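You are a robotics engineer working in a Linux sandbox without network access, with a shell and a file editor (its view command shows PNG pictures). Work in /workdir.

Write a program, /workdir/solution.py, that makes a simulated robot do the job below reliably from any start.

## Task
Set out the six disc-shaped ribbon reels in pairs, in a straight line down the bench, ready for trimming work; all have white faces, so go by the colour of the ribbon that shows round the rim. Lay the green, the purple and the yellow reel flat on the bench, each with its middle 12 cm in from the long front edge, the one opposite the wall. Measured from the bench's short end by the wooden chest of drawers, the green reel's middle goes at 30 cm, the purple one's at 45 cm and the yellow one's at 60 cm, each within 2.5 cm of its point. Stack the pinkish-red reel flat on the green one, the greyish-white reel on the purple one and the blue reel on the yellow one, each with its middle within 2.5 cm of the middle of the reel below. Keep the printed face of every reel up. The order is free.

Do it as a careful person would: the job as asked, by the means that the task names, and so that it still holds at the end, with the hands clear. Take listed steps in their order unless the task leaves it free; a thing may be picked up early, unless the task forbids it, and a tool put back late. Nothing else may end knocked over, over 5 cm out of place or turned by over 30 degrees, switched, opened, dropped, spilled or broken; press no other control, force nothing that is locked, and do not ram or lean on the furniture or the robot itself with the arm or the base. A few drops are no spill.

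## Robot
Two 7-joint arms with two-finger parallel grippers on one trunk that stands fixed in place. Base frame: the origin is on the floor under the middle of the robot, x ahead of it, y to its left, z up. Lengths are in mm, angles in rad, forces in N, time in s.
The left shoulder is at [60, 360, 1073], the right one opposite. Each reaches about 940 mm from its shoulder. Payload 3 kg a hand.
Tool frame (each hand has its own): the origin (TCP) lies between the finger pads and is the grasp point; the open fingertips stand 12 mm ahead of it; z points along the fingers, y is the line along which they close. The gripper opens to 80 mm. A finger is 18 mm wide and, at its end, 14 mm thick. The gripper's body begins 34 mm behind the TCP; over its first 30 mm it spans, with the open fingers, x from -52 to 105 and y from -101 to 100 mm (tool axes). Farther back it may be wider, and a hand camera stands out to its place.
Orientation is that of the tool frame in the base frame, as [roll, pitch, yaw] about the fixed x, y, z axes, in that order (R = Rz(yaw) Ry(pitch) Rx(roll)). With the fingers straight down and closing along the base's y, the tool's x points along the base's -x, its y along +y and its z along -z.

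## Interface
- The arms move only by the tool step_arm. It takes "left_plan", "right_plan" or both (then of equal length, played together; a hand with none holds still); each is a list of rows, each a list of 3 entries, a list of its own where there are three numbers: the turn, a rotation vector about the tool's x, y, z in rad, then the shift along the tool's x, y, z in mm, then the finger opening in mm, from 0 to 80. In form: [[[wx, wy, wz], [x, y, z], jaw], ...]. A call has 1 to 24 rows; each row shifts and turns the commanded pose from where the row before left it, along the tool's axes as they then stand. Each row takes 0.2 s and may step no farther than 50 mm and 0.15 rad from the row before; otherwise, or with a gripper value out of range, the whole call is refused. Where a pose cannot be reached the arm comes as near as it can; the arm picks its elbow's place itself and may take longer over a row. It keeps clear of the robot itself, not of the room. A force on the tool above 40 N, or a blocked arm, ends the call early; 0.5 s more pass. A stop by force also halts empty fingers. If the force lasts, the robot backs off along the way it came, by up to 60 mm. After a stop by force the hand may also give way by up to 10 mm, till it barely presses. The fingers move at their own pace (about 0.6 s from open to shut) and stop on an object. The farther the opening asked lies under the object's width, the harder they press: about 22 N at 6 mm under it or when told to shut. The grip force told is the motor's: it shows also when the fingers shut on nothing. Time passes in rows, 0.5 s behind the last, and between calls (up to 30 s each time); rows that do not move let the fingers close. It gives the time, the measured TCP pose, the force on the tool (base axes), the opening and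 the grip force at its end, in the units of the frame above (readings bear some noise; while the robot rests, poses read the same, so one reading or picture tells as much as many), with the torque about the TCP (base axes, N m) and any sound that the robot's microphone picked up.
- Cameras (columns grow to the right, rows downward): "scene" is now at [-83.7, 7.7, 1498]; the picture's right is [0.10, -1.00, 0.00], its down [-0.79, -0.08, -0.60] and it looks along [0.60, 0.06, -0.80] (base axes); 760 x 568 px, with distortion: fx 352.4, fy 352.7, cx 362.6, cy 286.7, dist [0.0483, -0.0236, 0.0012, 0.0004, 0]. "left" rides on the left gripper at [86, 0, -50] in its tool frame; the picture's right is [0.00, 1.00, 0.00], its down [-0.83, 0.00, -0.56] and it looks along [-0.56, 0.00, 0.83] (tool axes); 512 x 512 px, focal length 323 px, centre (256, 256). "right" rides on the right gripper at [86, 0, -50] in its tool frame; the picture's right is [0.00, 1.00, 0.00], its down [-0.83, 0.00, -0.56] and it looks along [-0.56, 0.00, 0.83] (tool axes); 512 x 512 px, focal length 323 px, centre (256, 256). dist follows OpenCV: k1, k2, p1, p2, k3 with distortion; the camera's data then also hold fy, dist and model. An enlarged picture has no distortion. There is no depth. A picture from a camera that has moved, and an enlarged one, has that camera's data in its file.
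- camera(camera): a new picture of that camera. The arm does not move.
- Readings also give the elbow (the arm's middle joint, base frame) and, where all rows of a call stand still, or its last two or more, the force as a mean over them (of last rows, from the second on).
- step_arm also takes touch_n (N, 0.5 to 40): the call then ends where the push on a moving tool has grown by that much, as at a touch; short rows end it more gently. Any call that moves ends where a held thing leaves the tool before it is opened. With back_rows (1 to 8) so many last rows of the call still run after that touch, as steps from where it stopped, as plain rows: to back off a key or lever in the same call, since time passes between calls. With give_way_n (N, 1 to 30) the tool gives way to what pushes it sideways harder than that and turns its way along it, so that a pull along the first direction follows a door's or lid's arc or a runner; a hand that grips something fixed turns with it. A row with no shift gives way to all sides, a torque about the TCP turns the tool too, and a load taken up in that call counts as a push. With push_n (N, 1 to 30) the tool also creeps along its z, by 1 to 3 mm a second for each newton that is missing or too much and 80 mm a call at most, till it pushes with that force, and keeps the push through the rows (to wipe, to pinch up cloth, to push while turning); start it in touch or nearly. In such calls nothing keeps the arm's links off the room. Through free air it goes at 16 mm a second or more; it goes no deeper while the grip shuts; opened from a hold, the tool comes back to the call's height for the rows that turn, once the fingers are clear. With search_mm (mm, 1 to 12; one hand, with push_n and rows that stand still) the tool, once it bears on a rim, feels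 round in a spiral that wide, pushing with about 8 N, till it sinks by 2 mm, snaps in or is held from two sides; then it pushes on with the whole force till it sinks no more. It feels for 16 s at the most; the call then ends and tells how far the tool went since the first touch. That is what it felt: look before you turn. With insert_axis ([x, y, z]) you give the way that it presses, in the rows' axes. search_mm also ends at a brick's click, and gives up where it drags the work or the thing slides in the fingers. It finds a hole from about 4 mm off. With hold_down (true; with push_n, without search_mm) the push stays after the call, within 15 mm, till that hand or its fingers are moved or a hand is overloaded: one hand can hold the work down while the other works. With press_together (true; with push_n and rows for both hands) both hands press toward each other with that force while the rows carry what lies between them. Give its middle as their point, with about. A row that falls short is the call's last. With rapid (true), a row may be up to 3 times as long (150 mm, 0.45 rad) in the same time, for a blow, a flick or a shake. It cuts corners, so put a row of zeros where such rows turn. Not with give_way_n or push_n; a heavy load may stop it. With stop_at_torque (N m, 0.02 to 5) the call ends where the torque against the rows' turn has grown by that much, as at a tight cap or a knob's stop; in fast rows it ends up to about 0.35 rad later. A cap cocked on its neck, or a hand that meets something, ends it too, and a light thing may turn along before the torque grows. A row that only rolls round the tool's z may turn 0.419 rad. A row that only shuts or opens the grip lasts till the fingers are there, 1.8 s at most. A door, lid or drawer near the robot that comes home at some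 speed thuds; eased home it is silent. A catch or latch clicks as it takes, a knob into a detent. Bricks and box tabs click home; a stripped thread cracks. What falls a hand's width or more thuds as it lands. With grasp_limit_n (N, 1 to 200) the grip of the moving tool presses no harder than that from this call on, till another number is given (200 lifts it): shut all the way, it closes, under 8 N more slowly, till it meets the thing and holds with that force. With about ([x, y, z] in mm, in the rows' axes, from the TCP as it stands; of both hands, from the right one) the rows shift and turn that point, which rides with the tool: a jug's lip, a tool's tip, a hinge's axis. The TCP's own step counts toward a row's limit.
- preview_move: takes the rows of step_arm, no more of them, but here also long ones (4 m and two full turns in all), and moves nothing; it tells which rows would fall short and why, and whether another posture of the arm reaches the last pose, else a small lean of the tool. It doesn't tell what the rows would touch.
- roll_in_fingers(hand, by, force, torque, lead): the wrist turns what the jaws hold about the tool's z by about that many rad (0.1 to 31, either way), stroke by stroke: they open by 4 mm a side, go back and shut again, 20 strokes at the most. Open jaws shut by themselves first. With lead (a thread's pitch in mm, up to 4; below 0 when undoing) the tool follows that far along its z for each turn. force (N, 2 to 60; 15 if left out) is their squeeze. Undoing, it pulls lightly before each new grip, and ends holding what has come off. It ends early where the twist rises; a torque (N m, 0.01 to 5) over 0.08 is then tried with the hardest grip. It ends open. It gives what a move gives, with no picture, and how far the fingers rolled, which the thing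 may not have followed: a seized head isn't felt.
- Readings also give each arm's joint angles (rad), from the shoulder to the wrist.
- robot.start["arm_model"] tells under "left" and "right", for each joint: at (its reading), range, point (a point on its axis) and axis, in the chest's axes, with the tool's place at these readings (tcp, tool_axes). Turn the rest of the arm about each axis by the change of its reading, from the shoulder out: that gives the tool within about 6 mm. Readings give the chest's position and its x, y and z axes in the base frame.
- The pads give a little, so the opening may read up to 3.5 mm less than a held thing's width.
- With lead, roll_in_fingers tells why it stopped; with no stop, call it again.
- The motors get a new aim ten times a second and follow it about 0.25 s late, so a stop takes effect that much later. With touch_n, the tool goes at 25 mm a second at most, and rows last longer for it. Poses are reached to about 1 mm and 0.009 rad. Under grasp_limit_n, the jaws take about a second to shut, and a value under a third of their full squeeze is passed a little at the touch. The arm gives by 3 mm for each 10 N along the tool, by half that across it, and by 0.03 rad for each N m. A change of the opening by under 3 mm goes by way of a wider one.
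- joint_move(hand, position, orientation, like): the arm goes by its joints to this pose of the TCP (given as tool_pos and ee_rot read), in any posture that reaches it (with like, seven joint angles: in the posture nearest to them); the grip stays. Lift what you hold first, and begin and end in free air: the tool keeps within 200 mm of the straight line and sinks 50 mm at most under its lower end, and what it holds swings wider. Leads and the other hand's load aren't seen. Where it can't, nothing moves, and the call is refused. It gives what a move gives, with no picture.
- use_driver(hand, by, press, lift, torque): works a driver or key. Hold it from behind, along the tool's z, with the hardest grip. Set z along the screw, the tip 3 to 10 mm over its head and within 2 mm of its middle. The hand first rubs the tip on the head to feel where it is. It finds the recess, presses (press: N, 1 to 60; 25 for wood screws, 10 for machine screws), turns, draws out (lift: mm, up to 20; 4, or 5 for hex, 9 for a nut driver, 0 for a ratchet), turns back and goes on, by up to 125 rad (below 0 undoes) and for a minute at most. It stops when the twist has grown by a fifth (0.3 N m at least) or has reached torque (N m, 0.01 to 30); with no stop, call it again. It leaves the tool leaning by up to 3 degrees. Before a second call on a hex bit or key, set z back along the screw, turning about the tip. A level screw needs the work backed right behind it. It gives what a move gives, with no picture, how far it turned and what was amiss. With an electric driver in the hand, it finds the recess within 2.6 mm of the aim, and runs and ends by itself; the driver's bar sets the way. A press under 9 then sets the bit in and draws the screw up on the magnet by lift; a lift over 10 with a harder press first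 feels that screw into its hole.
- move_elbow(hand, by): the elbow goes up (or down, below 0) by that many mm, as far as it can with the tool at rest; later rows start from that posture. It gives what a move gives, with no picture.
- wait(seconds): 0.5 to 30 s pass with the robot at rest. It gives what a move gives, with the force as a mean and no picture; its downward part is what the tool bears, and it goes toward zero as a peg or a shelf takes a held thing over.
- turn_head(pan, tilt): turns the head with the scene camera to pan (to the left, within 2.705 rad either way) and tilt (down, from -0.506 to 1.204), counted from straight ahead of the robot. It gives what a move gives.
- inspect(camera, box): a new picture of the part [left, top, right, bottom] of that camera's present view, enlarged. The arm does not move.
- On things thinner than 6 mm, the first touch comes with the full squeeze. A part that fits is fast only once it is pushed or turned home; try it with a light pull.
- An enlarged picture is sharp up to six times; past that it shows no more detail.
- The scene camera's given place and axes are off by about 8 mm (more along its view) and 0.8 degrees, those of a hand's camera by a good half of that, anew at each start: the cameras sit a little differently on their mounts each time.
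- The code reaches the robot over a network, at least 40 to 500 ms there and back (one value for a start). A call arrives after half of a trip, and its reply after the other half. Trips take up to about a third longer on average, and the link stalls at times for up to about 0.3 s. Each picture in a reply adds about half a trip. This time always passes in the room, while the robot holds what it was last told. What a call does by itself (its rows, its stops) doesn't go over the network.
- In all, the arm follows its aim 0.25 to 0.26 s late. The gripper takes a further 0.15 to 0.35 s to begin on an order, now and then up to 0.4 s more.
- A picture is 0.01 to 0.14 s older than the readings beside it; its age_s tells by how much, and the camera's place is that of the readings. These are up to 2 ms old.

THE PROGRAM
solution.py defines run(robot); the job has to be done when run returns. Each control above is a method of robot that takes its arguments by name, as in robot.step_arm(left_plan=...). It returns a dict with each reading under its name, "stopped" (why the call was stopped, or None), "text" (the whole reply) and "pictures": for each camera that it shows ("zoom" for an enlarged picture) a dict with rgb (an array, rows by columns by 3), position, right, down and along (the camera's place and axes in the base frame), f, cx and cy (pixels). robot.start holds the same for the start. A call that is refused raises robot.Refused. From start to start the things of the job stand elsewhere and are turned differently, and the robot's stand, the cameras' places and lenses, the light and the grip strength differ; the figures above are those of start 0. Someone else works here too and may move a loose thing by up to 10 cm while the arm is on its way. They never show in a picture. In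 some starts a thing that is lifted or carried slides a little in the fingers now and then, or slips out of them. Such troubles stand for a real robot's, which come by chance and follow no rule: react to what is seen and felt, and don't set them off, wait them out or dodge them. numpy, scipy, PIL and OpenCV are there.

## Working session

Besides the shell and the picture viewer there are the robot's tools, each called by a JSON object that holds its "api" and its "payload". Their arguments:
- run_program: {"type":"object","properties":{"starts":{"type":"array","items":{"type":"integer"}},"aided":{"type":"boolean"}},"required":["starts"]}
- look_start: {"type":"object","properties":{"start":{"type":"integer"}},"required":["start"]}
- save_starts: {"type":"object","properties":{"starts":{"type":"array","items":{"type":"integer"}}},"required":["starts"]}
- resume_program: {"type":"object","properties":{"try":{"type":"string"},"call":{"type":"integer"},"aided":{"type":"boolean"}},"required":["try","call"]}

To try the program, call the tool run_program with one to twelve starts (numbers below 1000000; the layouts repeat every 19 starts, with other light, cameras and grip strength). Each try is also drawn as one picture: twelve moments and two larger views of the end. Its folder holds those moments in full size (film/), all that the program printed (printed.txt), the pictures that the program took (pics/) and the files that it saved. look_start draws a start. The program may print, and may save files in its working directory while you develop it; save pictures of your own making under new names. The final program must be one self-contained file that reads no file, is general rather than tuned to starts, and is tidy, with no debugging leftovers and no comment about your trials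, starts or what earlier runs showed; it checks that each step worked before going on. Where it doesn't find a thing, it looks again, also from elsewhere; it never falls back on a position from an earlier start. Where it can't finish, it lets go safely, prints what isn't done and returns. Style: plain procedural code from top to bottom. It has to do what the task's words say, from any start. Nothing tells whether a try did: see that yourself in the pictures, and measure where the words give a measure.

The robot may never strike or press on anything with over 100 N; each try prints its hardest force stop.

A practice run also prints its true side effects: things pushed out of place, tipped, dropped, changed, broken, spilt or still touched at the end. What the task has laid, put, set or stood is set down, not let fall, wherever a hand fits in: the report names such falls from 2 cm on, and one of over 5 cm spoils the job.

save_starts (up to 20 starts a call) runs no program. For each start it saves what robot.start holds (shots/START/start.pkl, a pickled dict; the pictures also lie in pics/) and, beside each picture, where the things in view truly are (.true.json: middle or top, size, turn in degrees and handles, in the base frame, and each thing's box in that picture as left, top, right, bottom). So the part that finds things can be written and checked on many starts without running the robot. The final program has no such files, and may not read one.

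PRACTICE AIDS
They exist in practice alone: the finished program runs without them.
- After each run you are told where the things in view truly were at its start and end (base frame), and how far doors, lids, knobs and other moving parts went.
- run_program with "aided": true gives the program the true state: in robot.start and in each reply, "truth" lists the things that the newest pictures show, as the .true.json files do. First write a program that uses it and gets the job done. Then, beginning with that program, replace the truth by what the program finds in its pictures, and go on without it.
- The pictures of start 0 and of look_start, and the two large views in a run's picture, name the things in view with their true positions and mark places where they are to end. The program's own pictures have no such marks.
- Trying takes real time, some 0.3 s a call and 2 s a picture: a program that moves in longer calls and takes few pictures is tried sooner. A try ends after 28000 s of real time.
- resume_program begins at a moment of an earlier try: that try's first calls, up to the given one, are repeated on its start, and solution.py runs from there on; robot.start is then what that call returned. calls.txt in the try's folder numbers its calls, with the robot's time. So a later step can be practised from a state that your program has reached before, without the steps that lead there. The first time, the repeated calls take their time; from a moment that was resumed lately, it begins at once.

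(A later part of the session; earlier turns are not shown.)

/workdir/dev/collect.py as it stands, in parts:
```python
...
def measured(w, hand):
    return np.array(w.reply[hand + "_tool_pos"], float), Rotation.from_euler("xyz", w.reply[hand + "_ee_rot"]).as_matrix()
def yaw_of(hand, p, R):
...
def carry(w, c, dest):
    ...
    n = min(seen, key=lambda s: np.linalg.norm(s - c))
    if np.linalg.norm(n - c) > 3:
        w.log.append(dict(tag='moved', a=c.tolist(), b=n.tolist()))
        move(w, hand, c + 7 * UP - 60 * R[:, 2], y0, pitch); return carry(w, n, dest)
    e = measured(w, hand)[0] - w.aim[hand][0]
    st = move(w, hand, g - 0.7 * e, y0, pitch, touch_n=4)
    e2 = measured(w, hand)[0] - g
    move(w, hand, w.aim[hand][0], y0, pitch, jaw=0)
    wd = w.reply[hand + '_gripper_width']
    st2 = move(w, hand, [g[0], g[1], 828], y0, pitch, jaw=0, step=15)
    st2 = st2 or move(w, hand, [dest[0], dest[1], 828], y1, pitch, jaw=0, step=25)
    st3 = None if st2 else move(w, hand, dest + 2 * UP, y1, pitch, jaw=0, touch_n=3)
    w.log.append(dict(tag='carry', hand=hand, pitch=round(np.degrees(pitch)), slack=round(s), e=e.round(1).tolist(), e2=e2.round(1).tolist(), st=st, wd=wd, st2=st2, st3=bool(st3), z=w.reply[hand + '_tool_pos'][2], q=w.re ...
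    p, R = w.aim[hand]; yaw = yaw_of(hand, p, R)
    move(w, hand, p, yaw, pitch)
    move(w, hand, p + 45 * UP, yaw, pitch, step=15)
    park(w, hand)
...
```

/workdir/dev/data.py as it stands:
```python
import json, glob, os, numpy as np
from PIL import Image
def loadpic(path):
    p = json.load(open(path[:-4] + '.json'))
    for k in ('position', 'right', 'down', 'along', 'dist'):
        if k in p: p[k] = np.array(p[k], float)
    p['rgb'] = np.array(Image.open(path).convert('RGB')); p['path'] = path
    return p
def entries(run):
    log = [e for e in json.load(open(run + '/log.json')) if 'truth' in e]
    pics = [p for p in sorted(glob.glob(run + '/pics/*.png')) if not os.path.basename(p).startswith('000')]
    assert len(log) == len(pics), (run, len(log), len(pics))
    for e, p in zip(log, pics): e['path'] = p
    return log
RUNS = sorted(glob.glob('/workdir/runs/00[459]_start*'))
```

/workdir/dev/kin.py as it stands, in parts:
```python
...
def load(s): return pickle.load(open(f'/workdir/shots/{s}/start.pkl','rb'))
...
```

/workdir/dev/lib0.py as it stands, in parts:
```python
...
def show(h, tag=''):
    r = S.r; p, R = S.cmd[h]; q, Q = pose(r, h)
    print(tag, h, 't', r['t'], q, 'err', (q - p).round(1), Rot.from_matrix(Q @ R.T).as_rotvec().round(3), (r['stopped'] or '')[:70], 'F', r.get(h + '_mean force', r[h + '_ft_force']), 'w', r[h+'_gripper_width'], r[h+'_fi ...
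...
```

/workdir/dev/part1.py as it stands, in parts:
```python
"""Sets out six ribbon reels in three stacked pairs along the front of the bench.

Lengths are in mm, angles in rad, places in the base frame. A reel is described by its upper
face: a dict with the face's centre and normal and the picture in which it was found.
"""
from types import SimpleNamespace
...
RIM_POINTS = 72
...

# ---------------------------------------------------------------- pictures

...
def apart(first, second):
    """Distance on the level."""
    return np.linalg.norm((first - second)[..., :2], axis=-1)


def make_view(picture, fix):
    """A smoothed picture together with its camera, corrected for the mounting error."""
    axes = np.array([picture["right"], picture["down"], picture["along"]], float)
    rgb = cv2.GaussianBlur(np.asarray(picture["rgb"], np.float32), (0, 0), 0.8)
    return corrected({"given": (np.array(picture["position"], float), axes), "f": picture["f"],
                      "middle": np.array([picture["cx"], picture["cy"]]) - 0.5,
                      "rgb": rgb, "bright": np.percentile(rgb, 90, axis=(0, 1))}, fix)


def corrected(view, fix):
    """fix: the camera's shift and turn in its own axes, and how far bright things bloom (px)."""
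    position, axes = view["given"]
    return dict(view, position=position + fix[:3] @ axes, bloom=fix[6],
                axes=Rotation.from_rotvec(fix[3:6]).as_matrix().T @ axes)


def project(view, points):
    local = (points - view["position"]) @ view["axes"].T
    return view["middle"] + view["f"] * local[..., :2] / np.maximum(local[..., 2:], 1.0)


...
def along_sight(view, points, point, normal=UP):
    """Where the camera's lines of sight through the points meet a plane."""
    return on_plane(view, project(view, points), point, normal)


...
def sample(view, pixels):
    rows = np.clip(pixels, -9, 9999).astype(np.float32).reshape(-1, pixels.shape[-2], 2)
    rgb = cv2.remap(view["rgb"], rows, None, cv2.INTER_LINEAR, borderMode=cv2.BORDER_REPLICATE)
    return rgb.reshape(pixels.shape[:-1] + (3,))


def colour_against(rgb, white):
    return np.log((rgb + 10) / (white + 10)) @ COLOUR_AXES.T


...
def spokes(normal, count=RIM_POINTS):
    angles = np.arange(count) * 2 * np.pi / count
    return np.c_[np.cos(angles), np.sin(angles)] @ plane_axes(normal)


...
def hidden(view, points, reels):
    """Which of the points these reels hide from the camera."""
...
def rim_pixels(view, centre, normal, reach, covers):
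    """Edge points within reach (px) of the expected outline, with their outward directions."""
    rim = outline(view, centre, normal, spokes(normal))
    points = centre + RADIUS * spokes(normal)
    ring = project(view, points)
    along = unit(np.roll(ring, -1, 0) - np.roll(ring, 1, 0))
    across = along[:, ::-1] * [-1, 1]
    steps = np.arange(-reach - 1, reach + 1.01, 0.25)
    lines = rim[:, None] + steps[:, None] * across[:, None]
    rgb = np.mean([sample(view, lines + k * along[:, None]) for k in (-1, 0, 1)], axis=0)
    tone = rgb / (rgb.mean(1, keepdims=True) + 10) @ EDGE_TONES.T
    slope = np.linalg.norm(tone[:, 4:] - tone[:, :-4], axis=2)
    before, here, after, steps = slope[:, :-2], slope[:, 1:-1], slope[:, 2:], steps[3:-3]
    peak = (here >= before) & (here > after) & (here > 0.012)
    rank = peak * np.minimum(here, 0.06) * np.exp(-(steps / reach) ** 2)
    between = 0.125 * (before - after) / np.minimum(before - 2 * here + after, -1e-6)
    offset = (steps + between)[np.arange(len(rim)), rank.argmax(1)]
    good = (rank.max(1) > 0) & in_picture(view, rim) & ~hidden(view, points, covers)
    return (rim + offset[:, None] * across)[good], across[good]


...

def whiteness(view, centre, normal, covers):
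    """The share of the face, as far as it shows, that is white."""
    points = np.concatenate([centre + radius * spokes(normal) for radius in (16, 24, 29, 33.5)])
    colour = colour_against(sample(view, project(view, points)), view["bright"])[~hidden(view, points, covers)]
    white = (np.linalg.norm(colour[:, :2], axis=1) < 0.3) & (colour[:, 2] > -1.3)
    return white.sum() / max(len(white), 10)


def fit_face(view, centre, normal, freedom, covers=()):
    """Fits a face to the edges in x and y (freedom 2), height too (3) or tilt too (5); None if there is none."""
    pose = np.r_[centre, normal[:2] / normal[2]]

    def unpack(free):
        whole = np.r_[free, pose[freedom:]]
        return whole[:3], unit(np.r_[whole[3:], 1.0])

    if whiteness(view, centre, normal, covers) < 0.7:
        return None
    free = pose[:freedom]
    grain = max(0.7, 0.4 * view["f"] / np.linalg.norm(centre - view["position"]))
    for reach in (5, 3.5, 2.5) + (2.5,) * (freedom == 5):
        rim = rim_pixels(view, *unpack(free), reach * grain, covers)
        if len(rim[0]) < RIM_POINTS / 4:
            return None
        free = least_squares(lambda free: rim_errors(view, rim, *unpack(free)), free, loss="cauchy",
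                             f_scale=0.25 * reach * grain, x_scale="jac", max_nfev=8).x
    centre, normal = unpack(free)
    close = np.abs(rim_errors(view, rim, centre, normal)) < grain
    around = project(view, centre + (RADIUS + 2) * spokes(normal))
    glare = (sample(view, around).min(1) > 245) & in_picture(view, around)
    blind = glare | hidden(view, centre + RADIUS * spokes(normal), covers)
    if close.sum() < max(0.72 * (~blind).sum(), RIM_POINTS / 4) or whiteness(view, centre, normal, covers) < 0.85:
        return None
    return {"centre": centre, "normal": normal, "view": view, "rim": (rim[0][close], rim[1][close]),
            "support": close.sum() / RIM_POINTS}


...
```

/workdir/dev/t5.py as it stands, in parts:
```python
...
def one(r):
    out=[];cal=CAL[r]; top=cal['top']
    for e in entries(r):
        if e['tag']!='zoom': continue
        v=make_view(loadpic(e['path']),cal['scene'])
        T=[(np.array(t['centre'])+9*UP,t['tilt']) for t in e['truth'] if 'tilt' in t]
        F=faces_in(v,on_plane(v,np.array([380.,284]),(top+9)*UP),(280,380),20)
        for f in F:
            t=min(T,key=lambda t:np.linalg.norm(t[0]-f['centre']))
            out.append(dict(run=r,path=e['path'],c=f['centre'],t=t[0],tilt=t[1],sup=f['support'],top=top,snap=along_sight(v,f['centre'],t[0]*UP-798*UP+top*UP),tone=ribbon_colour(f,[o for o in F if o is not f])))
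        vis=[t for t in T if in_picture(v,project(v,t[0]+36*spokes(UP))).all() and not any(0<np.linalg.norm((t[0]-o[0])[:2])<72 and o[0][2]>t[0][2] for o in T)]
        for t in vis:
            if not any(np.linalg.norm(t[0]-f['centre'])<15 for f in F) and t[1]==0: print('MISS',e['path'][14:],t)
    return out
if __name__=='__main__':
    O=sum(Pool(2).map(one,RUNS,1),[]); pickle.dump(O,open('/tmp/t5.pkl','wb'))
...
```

View /tmp/v.png

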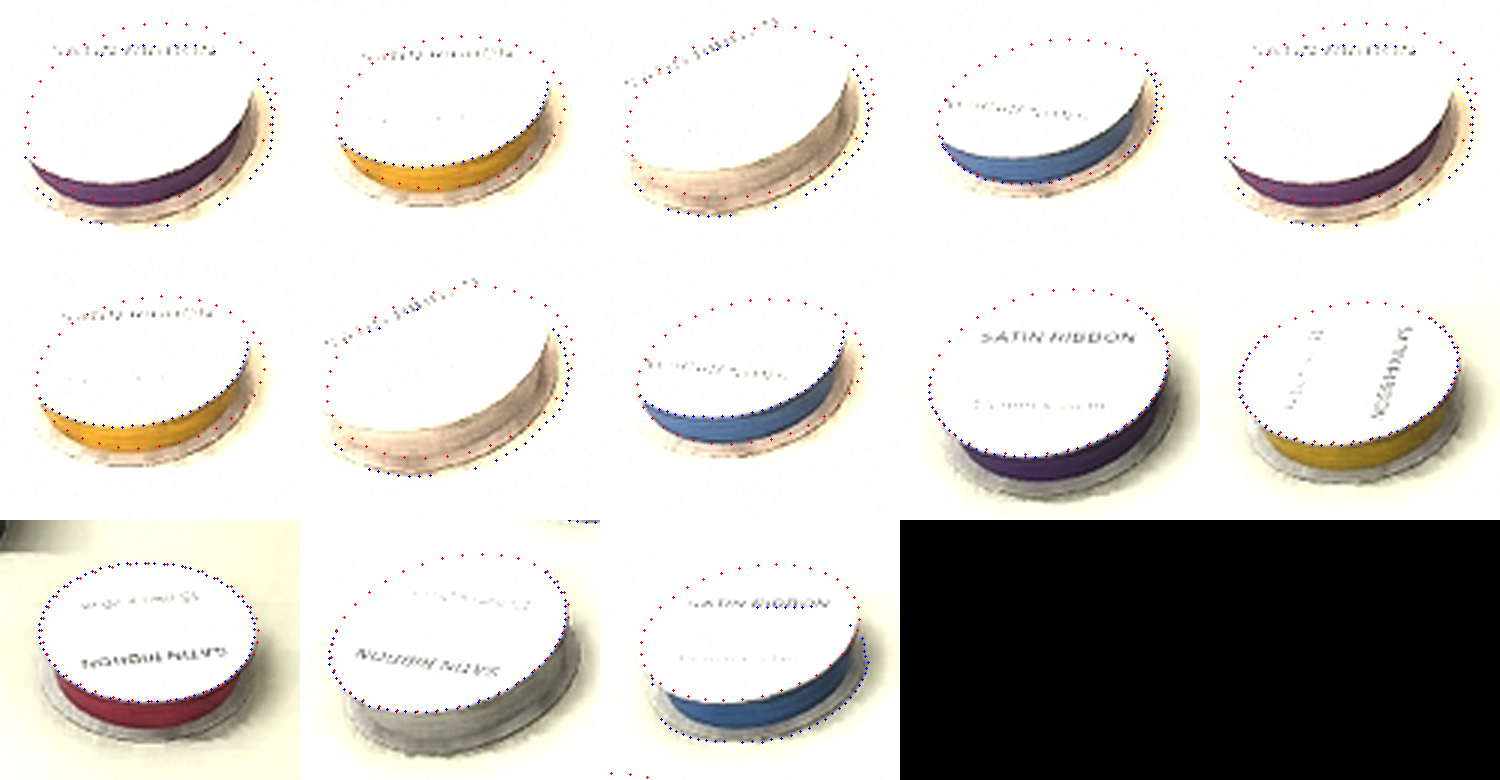

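```bash
cd /workdir/dev; python3 - <<'E'
s=open('part1.py').read()
a=s.index('def whiteness'); b=s.index('def fit_face')
s=s[:a]+'''def is_white(view, centre, normal, covers, radii, darkest):
    """Whether circles of these radii on a face are white, as far as they show."""
    points = centre + np.multiply.outer(radii, spokes(normal))
    colour = colour_against(sample(view, project(view, points)), view["bright"])
    stained = (np.linalg.norm(colour[..., :2], axis=-1) > 0.3) | (colour[..., 2] < darkest)
    seen = ~hidden(view, points, covers)
    return np.all((stained & seen).sum(1) <= 0.16 * seen.sum(1) + 2)


'''+s[b:]
s=s.replace('''    if whiteness(view, centre, normal, covers) < 0.7:
''','''    if not is_white(view, centre, normal, covers, (14, 22, 28), -1.3):
''')
s=s.replace('''    if close.sum() < max(0.72 * (~blind).sum(), RIM_POINTS / 4) or whiteness(view, centre, normal, covers) < 0.85:
        return None
''','''    if close.sum() < max(0.72 * (~blind).sum(), RIM_POINTS / 4):
        return None
    if not is_white(view, centre, normal, covers, (20, 25, 29, 33), -0.15 if glare.mean() > 0.15 else -1.3):
        return None
''')
open('part1.py','w').write(s)
s=open('t5.py').read()
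s=s.replace("not any(0<np.linalg.norm((t[0]-o[0])[:2])<72","not any(np.linalg.norm((t[0]-o[0])[:2])<72")
open('t5.py','w').write(s)
E
OMP_NUM_THREADS=1 timeout 570 python3 t4.py | grep -A2 -E "start(2|50|47) left"; OMP_NUM_THREADS=1 timeout 400 python3 t5.py
```

```text
4_start2 left [4, 4, 2, 2, 3, 3] err 0.21 z 798.0 t 4 3:0.6 6:0.8 5:0.6 4:0.6
4_start2 right [2, 2, 2, 2, 2, 2] err 0.20 z 799.0 t 3 6:1.0 6:1.1
   scene 7 7 sup [(1.0), (0.88), (1.0), (0.72), (0.61), (0.6), (0.53)] bloom -0.14 err 0.23
--
_start47 left [5, 4, 3, 3, 4, 3] err 0.35 z 797.9 t 4 3:1.4 3:1.1 6:1.4 6:1.3 4:1.2
_start47 right [2, 1, 1, 1, 3, 2] err 0.22 z 798.1 t 3 6:1.4 3:1.4 1:2.0
   scene 7 7 sup [(1.0), (1.0), (1.0), (1.0), (1.0), (1.0), (0.85)] bloom -0.22 err 0.13
_start50 left [4, 4, 2, 2, 4, 3] err 0.44 z 799.4 t 4 3:0.7 6:0.6 6:0.3 4:0.6
_start50 right [2, 2, 1, 1, 2, 2] err 0.26 z 798.4 t 3 6:1.2 4:1.3
   scene 6 6 sup [(0.53), (0.44), (0.42), (0.42), (0.4), (0.39)] bloom -0.15 err 0.20
MISS 009_start50/pics/007_zoom.png (array([741., 161., 798.]), 0)
MISS 009_start50/pics/007_zoom.png (array([774., 269., 798.]), 0)
MISS 009_start50/pics/044_zoom.png (array([741., 161., 798.]), 0)
MISS 009_start50/pics/044_zoom.png (array([774., 269., 798.]), 0)
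MISS 009_start50/pics/072_zoom.png (array([741., 161., 798.]), 0)
MISS 009_start50/pics/072_zoom.png (array([774., 269., 798.]), 0)
MISS 009_start50/pics/092_zoom.png (array([741., 161., 798.]), 0)
MISS 009_start50/pics/112_zoom.png (array([741., 161., 798.]), 0)
MISS 009_start50/pics/112_zoom.png (array([774., 269., 798.]), 0)
MISS 009_start50/pics/130_zoom.png (array([660., -99., 817.]), 0)
MISS 009_start50/pics/131_zoom.png (array([741., 161., 798.]), 0)
MISS 009_start50/pics/131_zoom.png (array([774., 269., 798.]), 0)
MISS 009_start50/pics/149_zoom.png (array([660., -99., 817.]), 0)
MISS 009_start50/pics/150_zoom.png (array([774., 269., 798.]), 0)
MISS 009_start50/pics/167_zoom.png (array([660., -99., 817.]), 0)
MISS 009_start50/pics/168_zoom.png (array([660.,  49., 817.]), 0)
4_start1 59 dz -4.5 0.4 snap xy [0.8 1.5] []
4_start2 48 dz -7.6 1.6 snap xy [1.9 2. ] [('102', [9.0, 4.0, -8.0], 0, 0.53)]
4_start7 47 dz -3.6 0.5 snap xy [1.4 2.5] []
_start12 41 dz -2.9 0.9 snap xy [1.5 0.9] []
_start16 41 dz -4.0 1.2 snap xy [2.1 0.7] []
5_start3 47 dz -2.3 1.1 snap xy [1.4 1.6] []
5_start5 47 dz -2.8 3.1 snap xy [0.9 1.1] []
5_start8 52 dz -3.9 3.6 snap xy [1.3 1.6] []
5_start9 54 dz -3.7 3.1 snap xy [1.6 1.3] []
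_start31 42 dz -2.8 1.3 snap xy [1.4 1.2] []
_start44 46 dz -2.6 4.7 snap xy [1.2 0.4] []
_start47 80 dz -3.8 3.2 snap xy [2.3 1.2] []
_start50 17 dz -8.1 6.8 snap xy [15.5  1.8] [('007', [11.0, 2.0, -10.0], 0, 0.42), ('007', [12.0, 4.0, -10.0], 0, 0.42), ('007', [10.0, 4.0, -10.0], 0, 0.42), ('007', [8.0, 2.0, -9.0], 0, 0.39), ('044', [12.0, 2.0, -11.0], 0, 0.42), ('044', [12.0, 4.0, -10.0], 0, 0.4), ('044', [10.0, 4.0, -9.0], 0, 0.4), ('044', [9.0, 2.0, -10.0], 0, 0.39), ('072', [12.0, 2.0, -11.0], 0, 0.42), ('072', [12.0, 4.0, -10.0], 0, 0.4), ('072', [9.0, 2.0, -9.0], 0, 0.4), ('072', [9.0, 4.0, -9.0], 0, 0.4), ('092', [13.0, 3.0, -12.0], 0, 0.42), ('092', [10.0, 4.0, -9.0], 0, 0.4), ('092', [8.0, 2.0, -9.0], 0, 0.39), ('112', [13.0, 3.0, -12.0], 0, 0.42), ('112', [13.0, 4.0, -11.0], 0, 0.4), ('131', [12.0, 3.0, -11.0], 0, 0.42), ('131', [12.0, 4.0, -10.0], 0, 0.4), ('150', [12.0, 4.0, -10.0], 0, 0.42)]
_start59 43 dz -3.4 1.0 snap xy [0.7 1.7] []
```

```bash
cd /workdir/dev; python3 - <<'E'
import pickle,numpy as np
np.set_printoptions(precision=2,suppress=True,linewidth=200)
O=pickle.load(open('/tmp/t5.pkl','rb')); C=pickle.load(open('/tmp/cal.pkl','rb'))
for r in C: print(r[-8:],C[r]['scene'][:3],np.degrees(C[r]['scene'][3:6]),C[r]['scene'][6].round(2))
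for x in O:
    if x['run'].endswith('50'): print(x['path'][-12:-9],x['t'],(x['c']-x['t']).round(0),(x['snap']-x['t'])[:2].round(1),round(x['sup'],2),x['tone'])
E
```

```text
4_start1 [  0.61  -1.92 -10.03] [ 0.42  0.1  -0.43] -0.24
4_start2 [-1.63 -4.2  -7.59] [ 0.32 -1.41  0.01] -0.14
4_start7 [-7.66  2.   -5.55] [ 0.08 -0.54 -0.78] -0.31
_start12 [-2.93 -7.8   0.74] [ 0.74 -0.21 -0.07] -0.26
_start16 [3.38 8.46 0.99] [-0.47 -0.21  0.19] -0.27
5_start3 [-1.19 -2.08 -3.78] [-0.57  0.02  0.07] -0.19
5_start5 [ 1.1   3.03 -9.48] [ 0.36 -0.3  -0.34] -0.34
5_start8 [-0.39 11.22  5.74] [-0.84 -0.57 -0.25] -0.26
5_start9 [-2.05 -6.2   8.47] [-0.   -0.4   0.02] -0.32
_start31 [ 0.05 -2.65 -7.95] [-0.17 -0.09  0.06] -0.27
_start44 [ 0.51  2.21 -7.17] [-0.31  0.29 -0.24] -0.27
_start47 [ 1.49  2.68 -9.21] [-0.15 -0.26  0.6 ] -0.22
_start50 [ 3.65  1.05 13.13] [-0.06  0.12  0.03] -0.15
_start59 [-2.07 -0.21 12.47] [-0.1   0.17 -0.31] -0.21
006 [ 632. -279.  798.] [-0. -0.  0.] [-1.2  0.2] 0.51 [-0.33 -0.3  -1.1 ]
006 [ 743. -109.  798.] [-4.  1.  4.] [-0.8  0.1] 0.44 [ 1.03 -0.38 -0.72]
007 [741. 161. 798.] [ 11.   2. -10.] [-1.3 -0.3] 0.42 [ 0.32 -1.17 -0.73]
007 [774. 269. 798.] [ 12.   4. -10.] [-1.3 -0.2] 0.42 [-0.22  0.35 -0.81]
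007 [655. 295. 798.] [ 10.   4. -10.] [-0.8 -0.2] 0.42 [ 0.14 -0.23 -0.32]
007 [620. 180. 798.] [ 8.  2. -9.] [-1.3 -0.2] 0.39 [ 0.38  0.19 -1.05]
043 [ 632. -279.  798.] [ 1. -1. -1.] [-1.2  0.1] 0.53 [-0.33 -0.31 -1.1 ]
043 [ 743. -109.  798.] [-4.  1.  4.] [-0.9  0.1] 0.43 [ 1.02 -0.37 -0.72]
044 [741. 161. 798.] [ 12.   2. -11.] [-1.4 -0.3] 0.42 [ 0.32 -1.18 -0.71]
044 [774. 269. 798.] [ 12.   4. -10.] [-1.3 -0.2] 0.4 [-0.21  0.34 -0.79]
044 [655. 295. 798.] [10.  4. -9.] [-0.8 -0.3] 0.4 [ 0.13 -0.23 -0.31]
044 [620. 180. 798.] [  9.   2. -10.] [-1.4 -0.2] 0.39 [ 0.37  0.17 -1.04]
071 [ 660. -251.  798.] [ 5. -1. -4.] [-1.   0.6] 0.5 [-0.34 -0.31 -1.1 ]
071 [ 743. -109.  798.] [-0.  0.  0.] [-1.1  0.2] 0.44 [ 1.04 -0.37 -0.72]
072 [741. 161. 798.] [ 12.   2. -11.] [-1.4 -0.3] 0.42 [ 0.32 -1.18 -0.71]
072 [774. 269. 798.] [ 12.   4. -10.] [-1.3 -0.2] 0.4 [-0.21  0.34 -0.8 ]
072 [620. 180. 798.] [ 9.  2. -9.] [-1.4 -0.2] 0.4 [ 0.37  0.17 -1.04]
072 [655. 295. 798.] [ 9.  4. -9.] [-0.7 -0.2] 0.4 [ 0.13 -0.23 -0.3 ]
091 [ 659. -248.  817.] [ 2. -1. -3.] [-1.5  0.6] 0.42 [ 0.93 -0.31 -0.59]
092 [741. 161. 798.] [ 13.   3. -12.] [-1.5 -0.4] 0.42 [ 0.32 -1.18 -0.71]
092 [774. 269. 798.] [10.  4. -9.] [-1.2 -0.3] 0.4 [-0.21  0.34 -0.79]
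092 [620. 180. 798.] [ 8.  2. -9.] [-1.4 -0.3] 0.39 [ 0.35  0.16 -1.04]
092 [655. 295. 798.] [ 8.  3. -7.] [-0.7 -0.3] 0.39 [ 0.13 -0.23 -0.3 ]
111 [ 661. -100.  798.] [-1.  0.  1.] [-1.3  0.3] 0.43 [ 0.37  0.21 -0.95]
111 [ 659. -248.  817.] [ 4. -1. -5.] [-1.6  0.6] 0.42 [ 0.93 -0.31 -0.59]
112 [741. 161. 798.] [ 13.   3. -12.] [-1.4 -0.4] 0.42 [ 0.32 -1.15 -0.73]
112 [774. 269. 798.] [ 13.   4. -11.] [-1.3 -0.3] 0.4 [-0.21  0.34 -0.79]
112 [655. 295. 798.] [ 7.  3. -6.] [-0.6 -0.2] 0.39 [ 0.13 -0.23 -0.31]
130 [ 659. -248.  817.] [ 2. -1. -2.] [-1.5  0.7] 0.42 [ 0.93 -0.31 -0.59]
131 [741. 161. 798.] [ 12.   3. -11.] [-1.4 -0.2] 0.42 [ 0.32 -1.15 -0.72]
131 [774. 269. 798.] [ 12.   4. -10.] [-1.3 -0.1] 0.4 [-0.21  0.34 -0.8 ]
149 [ 659. -248.  817.] [ 3. -1. -3.] [-1.7  0.5] 0.42 [ 0.93 -0.3  -0.59]
150 [661.  50. 798.] [ 7.  0. -7.] [-1.2 -0.3] 0.42 [ 0.32 -1.19 -0.7 ]
150 [774. 269. 798.] [ 12.   4. -10.] [-1.3 -0.3] 0.42 [-0.21  0.33 -0.81]
167 [ 659. -248.  817.] [ 3. -1. -3.] [-1.5  0.6] 0.42 [ 0.93 -0.31 -0.59]
168 [662.  49. 798.] [8. 1. 8.] [15.5  1.8] 0.39 [-0.23  0.38 -0.69]
216 [ 686. -255.  817.] [ 5. -2. -6.] [-2.3  0.2] 0.42 [ 1.03 -0.34 -0.68]
```

```bash
cd /workdir/dev; cat > q2.py <<'E'
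import numpy as np, cv2, json
from data import loadpic
out=[]
for n in range(79):
    p=loadpic(f'/workdir/shots/{n}/pics/000_scene.png')
    T=[t for c in ('scene','left','right') for t in json.load(open(f'/workdir/shots/{n}/pics/000_{c}.true.json'))['things'] if 'strip' in t['name']]
    if not T: continue
    ex=T[0]['top'][0]-130; ey=T[0]['top'][1]-900
    res=[]
    for y in (ey+150,ey+450,ey+750):
        P=np.array([[ex+d,y+k,780.] for d in np.arange(-70,60,2) for k in (-20,0,20)])
        d=P-p['position']; L=np.c_[d@p['right'],d@p['down'],d@p['along']]
        K=np.array([[p['f'],0,p['cx']-.5],[0,p.get('fy',p['f']),p['cy']-.5],[0,0,1]])
        uv=cv2.projectPoints(L,np.zeros(3),np.zeros(3),K,p.get('dist',np.zeros(5)))[0].astype(np.float32)
        s=np.log(cv2.remap(p['rgb'].astype(np.float32),uv,None,cv2.INTER_LINEAR).reshape(-1,3,3).mean(1)+10)
        b=s[:,1]; g=b[2:]-b[:-2]
        half=(np.median(b[-12:])+np.median(b[:8]))/2
        i=np.argmax(b>np.median(b[:8])+0.2)
        res.append((s[min(i+20,64)]-s[min(i+6,64)]).max())
    out.append((n,np.round(res,2)))
out.sort(key=lambda o:np.median(o[1]))
for o in out[:8]+out[-2:]: print(o)
E
python3 q2.py
```

```text
(31, array([0.44, 0.57, 0.41], dtype=float32))
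(50, array([0.52, 0.48, 0.41], dtype=float32))
(2, array([0.57, 0.66, 0.59], dtype=float32))
(12, array([0.6 , 0.59, 0.34], dtype=float32))
(10, array([0.57, 0.6 , 0.63], dtype=float32))
(65, array([0.58, 0.65, 0.6 ], dtype=float32))
(66, array([0.57, 0.65, 0.6 ], dtype=float32))
(9, array([0.58, 0.64, 0.61], dtype=float32))
(16, array([0.56, 0.68, 0.7 ], dtype=float32))
(72, array([0.38, 0.68, 0.68], dtype=float32))
```

```bash
cd /workdir/dev; cat > sol.py <<'E'
"""Sets out six ribbon reels in three stacked pairs along the front of the bench.

Lengths are in mm, angles in rad, places in the base frame. A reel is described by its upper
face: a dict with the face's centre and normal and the view in which it was found.
"""
from types import SimpleNamespace

import cv2
import numpy as np
from scipy.ndimage import distance_transform_edt, map_coordinates
from scipy.optimize import least_squares, linear_sum_assignment
from scipy.spatial.transform import Rotation
from scipy.stats import siegelslopes

# The job: lower reel, upper reel and distance from the bench's short end.
PAIRS = (("green", "red", 300), ("purple", "grey", 450), ("yellow", "blue", 600))
FROM_FRONT = 120
TOLERANCE = 10
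MOST_MOVES = 30

# The reels. A ribbon's colour is its log redness, blueness and brightness against the white face.
RADIUS, RIBBON_RADIUS, THICK, FLANGE = 36.0, 31.0, 18.4, 0.8
RIBBONS = {"green": (-0.42, -0.17, -1.4), "red": (0.93, -0.26, -0.9), "purple": (0.27, 0.29, -1.4),
           "grey": (0.02, -0.09, -0.5), "yellow": (0.23, -1.08, -1.05), "blue": (-0.31, 0.47, -1.2)}
COLOUR_AXES = np.array([[1, -1, 0], [-0.5, -0.5, 1], [1 / 3, 1 / 3, 1 / 3]])
EDGE_TONES = np.array([[0.33, 0.33, 0.33], [-0.6, -0.6, 1.2], [0.5, -0.5, 0.0]], np.float32)
RIM_POINTS = 72

# The space in front of the robot that is searched: its middle and its half sizes.
AREA_MIDDLE, AREA_HALF, AREA_DEPTH = np.array([740.0, 0.0, 800.0]), (290, 680), 60
MAP_CELL = 2

# The robot.
SIDES = {"left": 1, "right": -1}
ARM_LENGTH, WRIST_OFFSET, HAND_LENGTH = 719, 88, 207
OPEN, SHUT = 80, 0
GRIP_DEPTH, HOVER, CARRY_HEIGHT = 1.5, 24, 38
LEANS = np.radians(np.arange(-40, 16, 5))
TURNS = np.radians(np.arange(-200, 111, 10))
HAND_OUTLINE = np.array(
    [(x, side * y, z) for side in (1, -1) for x in (-9, 0, 9)
     for y, z in ((40, 12), (54, 12), (60, -10), (75, -22))]
    + [(x, y, -34) for x in (-52, 105) for y in np.linspace(-100, 100, 13)]
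    + [(x, y, -34) for x in np.linspace(-52, 105, 10) for y in (-100, 100)])
# Views of a reel for calibrating a hand camera: turn, lean and the reel's place in the tool frame.
CALIBRATION_VIEWS = ((0, 0, (-90, 0, 220)), (0.9, 0, (0, 0, 120)), (-0.9, 0, (0, 0, 120)),
                     (0, 0, (-30, 80, 130)), (0, 0, (-30, -80, 130)), (0, 0.3, (20, 0, 90)))
UP = np.array([0.0, 0.0, 1.0])


# ---------------------------------------------------------------- geometry and pictures

def unit(vectors):
    return vectors / np.linalg.norm(vectors, axis=-1, keepdims=True)


def apart(first, second):
    """Distance on the level."""
    return np.linalg.norm((first - second)[..., :2], axis=-1)


def plane_axes(normal):
    first = unit(np.cross([0.0, 1.0, 0.0], normal))
    return np.array([first, np.cross(normal, first)])


def spokes(normal, count=RIM_POINTS):
    angles = np.arange(count) * 2 * np.pi / count
    return np.c_[np.cos(angles), np.sin(angles)] @ plane_axes(normal)


def plane_grid(middle, normal, half, cell):
    steps = np.mgrid[-half[0]:half[0]:cell, -half[1]:half[1]:cell]
    return middle + np.stack(steps, -1) @ plane_axes(normal)


def make_view(picture, fix):
    """A smoothed picture together with its camera, corrected for the mounting error."""
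    axes = np.array([picture["right"], picture["down"], picture["along"]], float)
    rgb = cv2.GaussianBlur(np.asarray(picture["rgb"], np.float32), (0, 0), 0.8)
    return corrected({"given": (np.array(picture["position"], float), axes), "f": picture["f"],
                      "middle": np.array([picture["cx"], picture["cy"]]) - 0.5,
                      "rgb": rgb, "bright": np.percentile(rgb, 90, axis=(0, 1))}, fix)


def corrected(view, fix):
    """fix: the camera's shift and turn in its own axes, and how far bright things bloom (px)."""
    position, axes = view["given"]
    return dict(view, position=position + fix[:3] @ axes, bloom=fix[6],
                axes=Rotation.from_rotvec(fix[3:6]).as_matrix().T @ axes)


def project(view, points):
    local = (points - view["position"]) @ view["axes"].T
    return view["middle"] + view["f"] * local[..., :2] / np.maximum(local[..., 2:], 1.0)


def on_plane(view, pixels, point, normal=UP):
    rays = (pixels - view["middle"]) / view["f"] @ view["axes"][:2] + view["axes"][2]
    return view["position"] + rays * ((point - view["position"]) @ normal / (rays @ normal))[..., None]


def along_sight(view, points, point, normal=UP):
    """Where the camera's lines of sight through the points meet a plane."""
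    return on_plane(view, project(view, points), point, normal)


def in_picture(view, pixels):
    return np.all((pixels >= 3) & (pixels <= np.array(view["rgb"].shape[1::-1]) - 4), axis=-1)


def sample(view, pixels):
    rows = np.clip(pixels, -9, 9999).astype(np.float32).reshape(-1, pixels.shape[-2], 2)
    rgb = cv2.remap(view["rgb"], rows, None, cv2.INTER_LINEAR, borderMode=cv2.BORDER_REPLICATE)
    return rgb.reshape(pixels.shape[:-1] + (3,))


def colour_against(rgb, white):
    return np.log((rgb + 10) / (white + 10)) @ COLOUR_AXES.T


# ---------------------------------------------------------------- finding faces

def ring_peaks(view, middle, normal, half, depth):
    """Places within half of middle, and within depth of its plane, where edges form a reel-sized ring."""
    grid = plane_grid(middle, normal, half, 1)
    pixels = project(view, grid)
    inside = in_picture(view, pixels)
    if inside.sum() < RADIUS ** 2:
        return []
    shown = np.ix_(inside.any(1), inside.any(0))
    grid, pixels, inside = grid[shown], pixels[shown], inside[shown]
    tone = cv2.GaussianBlur(np.log(sample(view, pixels) + 10) @ EDGE_TONES.T, (0, 0), 0.7)
    down, across = np.gradient(tone, axis=(0, 1))
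    slope = down + 1j * across
    field = inside * (slope ** 2).sum(-1) / ((np.abs(slope) ** 2).sum(-1) + 0.015 ** 2)
    size = [cv2.getOptimalDFTSize(n + 50) for n in field.shape]
    spectrum = np.fft.fft2(field, size)
    offset = np.add.outer(np.fft.fftfreq(size[0], 1 / size[0]), 1j * np.fft.fftfreq(size[1], 1 / size[1]))
    distance, turn = np.abs(offset), np.exp(-2j * np.angle(offset))
    spread = min(RADIUS * depth / abs((view["position"] - middle) @ normal), 9.0)
    radii = np.linspace(RADIUS - spread, RADIUS + spread, int(2 * spread / 1.2) + 2)
    scores = []
    for radius in radii:
        ring = np.exp(-np.minimum((distance - radius) ** 2 / 1.5, 50))
        scores.append(np.fft.ifft2(spectrum * np.fft.fft2(turn * ring / ring.sum())).real)
    scores = np.array(scores)[:, :field.shape[0], :field.shape[1]]
    best = scores.max(0)
    peaks = np.argwhere((best > 0.25) & (best >= cv2.dilate(best, np.ones((7, 7)))))
    return [view["position"] + (grid[i, j] - view["position"]) * RADIUS / radii[scores[:, i, j].argmax()]
            for i, j in sorted(peaks, key=lambda peak: -best[tuple(peak)])[:40]]


def outline(view, centre, normal, outward):
    """A face's outline in the picture; on the near side the flange's edge belongs to it."""
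    near = outward @ (view["position"] - centre) > RADIUS
    return project(view, centre + RADIUS * outward - FLANGE * near[:, None] * normal)


def rim_pixels(view, centre, normal, reach):
    """Edge points within reach (px) of the expected outline, with their outward directions."""
    rim = outline(view, centre, normal, spokes(normal))
    ring = project(view, centre + RADIUS * spokes(normal))
    along = unit(np.roll(ring, -1, 0) - np.roll(ring, 1, 0))
    across = along[:, ::-1] * [-1, 1]
    steps = np.arange(-reach - 1, reach + 1.01, 0.25)
    lines = rim[:, None] + steps[:, None] * across[:, None]
    rgb = np.mean([sample(view, lines + k * along[:, None]) for k in (-1, 0, 1)], axis=0)
    tone = rgb / (rgb.mean(1, keepdims=True) + 10) @ EDGE_TONES.T
    slope = np.linalg.norm(tone[:, 4:] - tone[:, :-4], axis=2)
    before, here, after, steps = slope[:, :-2], slope[:, 1:-1], slope[:, 2:], steps[3:-3]
    peak = (here >= before) & (here > after) & (here > 0.012)
    rank = peak * np.minimum(here, 0.06) * np.exp(-(steps / reach) ** 2)
    between = 0.125 * (before - after) / np.minimum(before - 2 * here + after, -1e-6)
    offset = (steps + between)[np.arange(len(rim)), rank.argmax(1)]
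    good = (rank.max(1) > 0) & in_picture(view, rim)
    return (rim + offset[:, None] * across)[good], across[good]


def rim_errors(view, rim, centre, normal):
    pixels, across = rim
    outward = unit(on_plane(view, pixels, centre, normal) - centre)
    return ((pixels - outline(view, centre, normal, outward)) * across).sum(1) - view["bloom"]


def is_white(view, centre, normal, radii, darkest):
    """Whether circles of these radii on a face are white, but for some print."""
    pixels = project(view, centre + np.multiply.outer(radii, spokes(normal)))
    colour = colour_against(sample(view, pixels), view["bright"])
    stained = (np.linalg.norm(colour[..., :2], axis=-1) > 0.3) | (colour[..., 2] < darkest)
    return stained.mean(1).max() < 0.19


def fit_face(view, centre, normal):
    """Fits a face to the edges, with its tilt unless the normal is upright; None if there is no face.

    Its support is the share of the outline that the edges bear out; glare may hide the rest.
    """
    def unpack(pose):
        return pose[:3], unit(np.r_[pose[3:], 1.0]) if tilted else UP

    if not is_white(view, centre, normal, (14, 22, 28), -1.3):
        return None
    tilted = normal[2] < 1
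    pose = np.r_[centre, normal[:2] / normal[2]] if tilted else centre
    grain = max(0.7, 0.4 * view["f"] / np.linalg.norm(centre - view["position"]))
    for reach in (5, 3.5, 2.5, 2.5) if tilted else (5, 3.5, 2.5):
        rim = rim_pixels(view, *unpack(pose), reach * grain)
        if len(rim[0]) < RIM_POINTS / 3:
            return None
        pose = least_squares(lambda pose: rim_errors(view, rim, *unpack(pose)), pose, loss="cauchy",
                             f_scale=0.25 * reach * grain, x_scale="jac", max_nfev=8).x
        if np.linalg.norm(pose[:3] - centre) > 60 or unpack(pose)[1][2] < 0.85:
            return None
    centre, normal = unpack(pose)
    close = np.abs(rim_errors(view, rim, centre, normal)) < grain
    around = project(view, centre + (RADIUS + 2) * spokes(normal))
    glare = np.mean((sample(view, around).min(1) > 245) & in_picture(view, around))
    support = close.sum() / RIM_POINTS
    if support < max(0.72 * (1 - glare), 0.3):
        return None
    if not is_white(view, centre, normal, (20, 25, 29, 33), -0.15 if support < 0.72 else -1.3):
        return None
    return {"centre": centre, "normal": normal, "view": view, "support": support,
            "rim": (rim[0][close], rim[1][close])}


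def distinct(faces):
    """Of faces that cover each other in their pictures, keeps the best supported."""
    kept = []
    for face in sorted(faces, key=lambda face: -face["support"] - 0.05 * (face["normal"][2] == 1)):
        if all(apart(along_sight(face["view"], face["centre"], other["centre"]), other["centre"]) > 50
               for other in kept):
            kept.append(face)
    return kept


def faces_in(view, middle, half, depth, normal=UP):
    faces = [fit_face(view, centre, normal) for centre in ring_peaks(view, middle, normal, half, depth)]
    return distinct([face for face in faces if face and abs(face["centre"][2] - middle[2]) < depth + 15])


def flat_faces(job, view, middle, half):
    """The faces of reels that lie flat on the bench or on each other, set to their exact level."""
    faces = []
    for face in faces_in(view, np.r_[middle[:2], job.bench + 1.5 * THICK], half, 15):
        level = job.bench + THICK * max(round((face["centre"][2] - job.bench) / THICK), 1)
        leeway = 3.5 + 0.006 * (view["position"][2] - level)
        if abs(face["centre"][2] - level) < leeway or face["support"] < 0.72:
            faces.append(dict(face, centre=along_sight(view, face["centre"], level * UP)))
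    return faces


def leaning_faces(job, view, near):
    """The faces of reels near a place that lean on another reel."""
    middle = along_sight(view, near, (job.bench + 30) * UP)
    faces = [face for downhill in spokes(UP, 10)
             for face in faces_in(view, middle, (80, 80), 20, unit(UP + 0.34 * downhill))]
    return distinct([face for face in faces if face["support"] > 0.8 and face["normal"][2] < 0.995
                     and THICK < face["centre"][2] - job.bench < 3 * THICK])


# ---------------------------------------------------------------- telling the reels apart

def hidden(view, points, reel):
    """Which of the points a reel hides from the camera; its lower flange is clear."""
    covered = np.zeros(len(points), bool)
    for depth, radius in ((0, RADIUS), (THICK / 2, RIBBON_RADIUS), (THICK - 2, RIBBON_RADIUS)):
        centre = reel["centre"] - depth * reel["normal"]
        crossing = along_sight(view, points, centre, reel["normal"])
        covered |= (np.linalg.norm(crossing - centre, axis=1) < radius + 2) & ((points - centre) @ reel["normal"] < 0)
    return covered


def ribbon_colours(view, reel, reels):
    """The ribbon's colour in each half of the side that faces the camera, where enough of it shows."""
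    centre, normal = reel["centre"], reel["normal"]
    sideways = unit(np.cross(view["position"] - centre, normal))
    face = project(view, centre + 20 * spokes(normal))
    colours = []
    for side in (1, -1):
        angles = side * np.linspace(0.1, 0.95, 10)
        outward = np.c_[np.cos(angles), np.sin(angles)] @ [np.cross(normal, sideways), sideways]
        points = np.concatenate([centre + RIBBON_RADIUS * outward - depth * normal for depth in (9, 11, 13)])
        pixels = project(view, points)
        seen = in_picture(view, pixels) & in_picture(view, face).all()
        seen &= np.linalg.norm(on_plane(view, pixels, centre, normal) - centre, axis=1) > RADIUS + 2.5
        for other in reels:
            if other is not reel:
                seen &= ~hidden(view, points, other)
        if seen.sum() >= 8:
            white = np.percentile(sample(view, face), 70, axis=0)
            colours.append(colour_against(np.median(sample(view, pixels[seen]), axis=0), white))
    return colours


def name_by_colour(views, group, reels, names):
    """Gives each reel of the group one of the names at most, by the view that shows its ribbon most plainly."""
    mismatch = np.full((len(group), len(names)), np.inf)
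    for row, reel in enumerate(group):
        readings = [ribbon_colours(view, reel, reels) for view in views]
        halves = max(map(len, readings))
        for colours in readings:
            if colours and len(colours) == halves:
                errors = [np.linalg.norm((np.array(colours) - RIBBONS[name]) * [1, 1, 0.3], axis=1).max() for name in names]
                if min(errors, default=np.inf) < mismatch[row].min(initial=np.inf):
                    mismatch[row] = errors
    for row, column in zip(*linear_sum_assignment(np.minimum(mismatch, 0.7))):
        if mismatch[row, column] < 0.5:
            group[row]["name"] = names[column]


def is_raised(job, reel):
    return reel["centre"][2] > job.bench + THICK + 4 or reel["normal"][2] < 1


def covers(upper, lower):
    return apart(upper["centre"], lower["centre"]) < 2 * RADIUS and upper["centre"][2] > lower["centre"][2] + 4


def reels_from(job, views, faces):
    """The reels with these faces and those that must lie beneath them, named where the colour is plain."""
    tops = [dict(face, name=None) for face in distinct(faces)]
    beneath = [dict(top, normal=UP, centre=np.r_[top["centre"][:2] - 150 * top["normal"][:2], job.bench + THICK])
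               for top in tops if is_raised(job, top) and not any(covers(top, other) for other in tops)]
    reels = tops + beneath
    for group in (tops, beneath):
        name_by_colour(views, group, reels, [name for name in RIBBONS if all(r["name"] != name for r in reels)])
    return reels


def all_accounted_for(reels):
    plain = [reel for reel in reels if reel["support"] > 0.72
             and (reel["name"] or any(covers(other, reel) for other in reels))]
    return len(plain) >= len(RIBBONS)


# ---------------------------------------------------------------- moving the arms

def shoulder(hand):
    return np.array([60.0, 360.0 * SIDES[hand], 1073.0])


def bearing(hand, point):
    return np.arctan2(*(point - shoulder(hand))[1::-1])


def tool_axes(yaw, lean):
    """Fingers down, turned by yaw and leaning towards that direction, away from the hand's camera."""
    angles = np.stack(np.broadcast_arrays(yaw, -lean), -1)
    axes = Rotation.from_euler("ZY", angles.reshape(-1, 2)).as_matrix() @ np.diag([-1.0, 1.0, -1.0])
    return axes.reshape(angles.shape[:-1] + (3, 3))


def tilt_to(normal):
    return Rotation.align_vectors([normal], [UP])[0].as_matrix() if normal[2] < 1 else np.eye(3)


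def yaw_of(hand, position, axes):
    """The tool's yaw, counted so that it lies within the wrist's range."""
    middle = bearing(hand, position) - SIDES[hand] * np.pi / 4
    return middle + (np.arctan2(-axes[0, 1], axes[1, 1]) - middle + np.pi) % (2 * np.pi) - np.pi


def measured(job, hand):
    return (np.array(job.reply[hand + "_tool_pos"], float),
            Rotation.from_euler("xyz", job.reply[hand + "_ee_rot"]).as_matrix())


def poses_between(hand, start, end, shares):
    """Poses on a straight line, with the turn going the way that the wrist allows."""
    yaws = np.array([yaw_of(hand, *start), yaw_of(hand, *end)])
    first, last = (Rotation.from_rotvec(-yaw * UP) * Rotation.from_matrix(pose[1]) for yaw, pose in zip(yaws, (start, end)))
    tilts = first * Rotation.from_rotvec(np.outer(shares, (first.inv() * last).as_rotvec()))
    turns = Rotation.from_rotvec(np.outer(np.interp(shares, (0, 1), yaws), UP))
    return start[0] + np.outer(shares, end[0] - start[0]), (turns * tilts).as_matrix()


def move(job, hand, position, axes, jaw=OPEN, step=45, rest=0, **options):
    """Moves the tool straight to a pose and rests there for some rows; tells whether nothing stopped it."""
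    start, end = job.aim[hand], (np.array(position, float), axes)
    path = Rotation.from_matrix(poses_between(hand, start, end, np.linspace(0, 1, 9))[1])
    turn = 8 * (path[:-1].inv() * path[1:]).magnitude().max()
    count = max(np.linalg.norm(end[0] - start[0]) / step, turn / 0.135)
    pace = np.r_[0.5, np.ones(int(np.ceil(count))), 0.4] if count > 1 else np.ones(1)
    rows, (here, frame) = [], start
    for there, turned in zip(*poses_between(hand, start, end, np.cumsum(pace) / pace.sum())):
        rows.append([Rotation.from_matrix(frame.T @ turned).as_rotvec().tolist(), (frame.T @ (there - here)).tolist(), jaw])
        here, frame = there, turned
    rows += [[[0, 0, 0], [0, 0, 0], jaw]] * rest
    for first in range(0, len(rows), 24):
        job.reply = job.robot.step_arm(**{hand + "_plan": rows[first:first + 24]}, **options)
        if job.reply["stopped"]:
            job.aim[hand] = measured(job, hand)
            return False
    job.aim[hand] = end
    return True


def shift(job, hand, by, **options):
    position, axes = job.aim[hand]
    return move(job, hand, position + by, axes, **options)


def settle_on(job, hand, position, jaw=OPEN):
    """Takes out the arm's remaining error; tells whether the tool is then at the position."""
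    for _ in range(3):
        error = position - measured(job, hand)[0]
        if not 1 < np.linalg.norm(error) < 15 or not shift(job, hand, error, jaw=jaw, rest=1):
            break
    return np.linalg.norm(position - measured(job, hand)[0]) < 3


def staging_point(hand, point):
    """A place in free air, above a point on the bench and nearer to the arm's shoulder."""
    return point + 150 * UP - 90 * unit((point - shoulder(hand)) * [1, 1, 0])


def park(job, hand):
    """Takes an empty hand off the bench and out of the scene camera's view."""
    if job.aim[hand][0][2] < job.bench + 100:
        shift(job, hand, 45 * UP, step=15)
        move(job, hand, staging_point(hand, job.aim[hand][0]) - 45 * UP, job.aim[hand][1])
    move(job, hand, (380, 600 * SIDES[hand], job.bench + 240), tool_axes(0, 0))


# ---------------------------------------------------------------- looking

def camera_view(job, camera):
    return make_view(job.robot.camera(camera=camera)["pictures"][camera], job.fix[camera])


def scene_views(job):
    """Enlarged, overlapping pictures of the searched area."""
    views = []
    for sideways in (-370, 0, 370):
        pixels = project(job.overview, plane_grid(AREA_MIDDLE + (10, sideways, -20), UP, (251, 271), 10))
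        box = np.clip([pixels.min((0, 1)), pixels.max((0, 1))], 0, job.overview["rgb"].shape[1::-1])
        reply = job.robot.inspect(camera="scene", box=box.astype(int).ravel().tolist())
        views.append(make_view(reply["pictures"]["zoom"], job.fix["scene"]))
    return views


def hand_views(job):
    """Slanting pictures of the bench from several places along its front."""
    views = []
    for hand, side in SIDES.items():
        for sideways in (380, 110):
            move(job, hand, (job.corner[0] - 50, side * sideways, job.bench + 210), tool_axes(0, 0.2), rest=2)
            views.append(camera_view(job, hand))
        park(job, hand)
    return views


def survey(job):
    """Finds the reels with the scene camera, then if need be with the hands' cameras, then also leaning ones."""
    views, faces = [], []
    for take_views in (scene_views, hand_views):
        for view in take_views(job):
            views.append(view)
            faces += flat_faces(job, view, AREA_MIDDLE, AREA_HALF)
        reels = reels_from(job, views, faces)
        if all_accounted_for(reels):
            return reels
    for view in views:
        searched = [face["centre"] for face in faces if face["support"] > 0.9]
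        for seed in ring_peaks(view, np.r_[AREA_MIDDLE[:2], job.bench + 1.5 * THICK], UP, AREA_HALF, 15):
            if all(apart(along_sight(view, seed, place), place) > 35 for place in searched):
                searched.append(seed)
                faces += leaning_faces(job, view, seed)
    return reels_from(job, views, faces)


def look_closely(job, hand, reel):
    """The reel's face as the hand's camera shows it now; None if it isn't where it was seen."""
    def same(faces):
        return [face for face in faces if face["support"] > 0.6 and
                apart(along_sight(reel["view"], face["centre"], reel["centre"]), reel["centre"]) < 14]

    view = camera_view(job, hand)
    if reel["normal"][2] == 1:
        faces = flat_faces(job, view, reel["centre"], (110, 110))
    else:
        faces = faces_in(view, reel["centre"], (90, 90), 12, reel["normal"])
    faces = same(faces) or same(leaning_faces(job, view, reel["centre"]))
    return faces[0] if faces else None


# ---------------------------------------------------------------- measuring cameras and bench

def adjust_camera(faces, owners, places, freedom):
    """Finds a camera's mounting error and the places, all on one level, of the faces that it saw."""
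    def moved(x):
        return places + np.c_[x[8:].reshape(-1, 2), np.full(len(places), x[7])]

    def errors(x):
        return [rim_errors(corrected(face["view"], x[:7]), face["rim"], moved(x)[owner], UP)
                for face, owner in zip(faces, owners)]

    priors = np.r_[8, 8, 14, 0.016, 0.016, 0.016, 0.4, np.full(1 + 2 * len(places), freedom)]
    x = np.zeros(len(priors))
    for loss in ("soft_l1", "cauchy"):
        x = least_squares(lambda x: np.concatenate([0.4 * e for e in errors(x)] + [x / priors]), x,
                          loss=loss, f_scale=0.6, x_scale=priors, max_nfev=25).x
    return x[:7], moved(x), np.array([np.median(np.abs(e)) < 0.8 for e in errors(x)])


def rough_faces(views):
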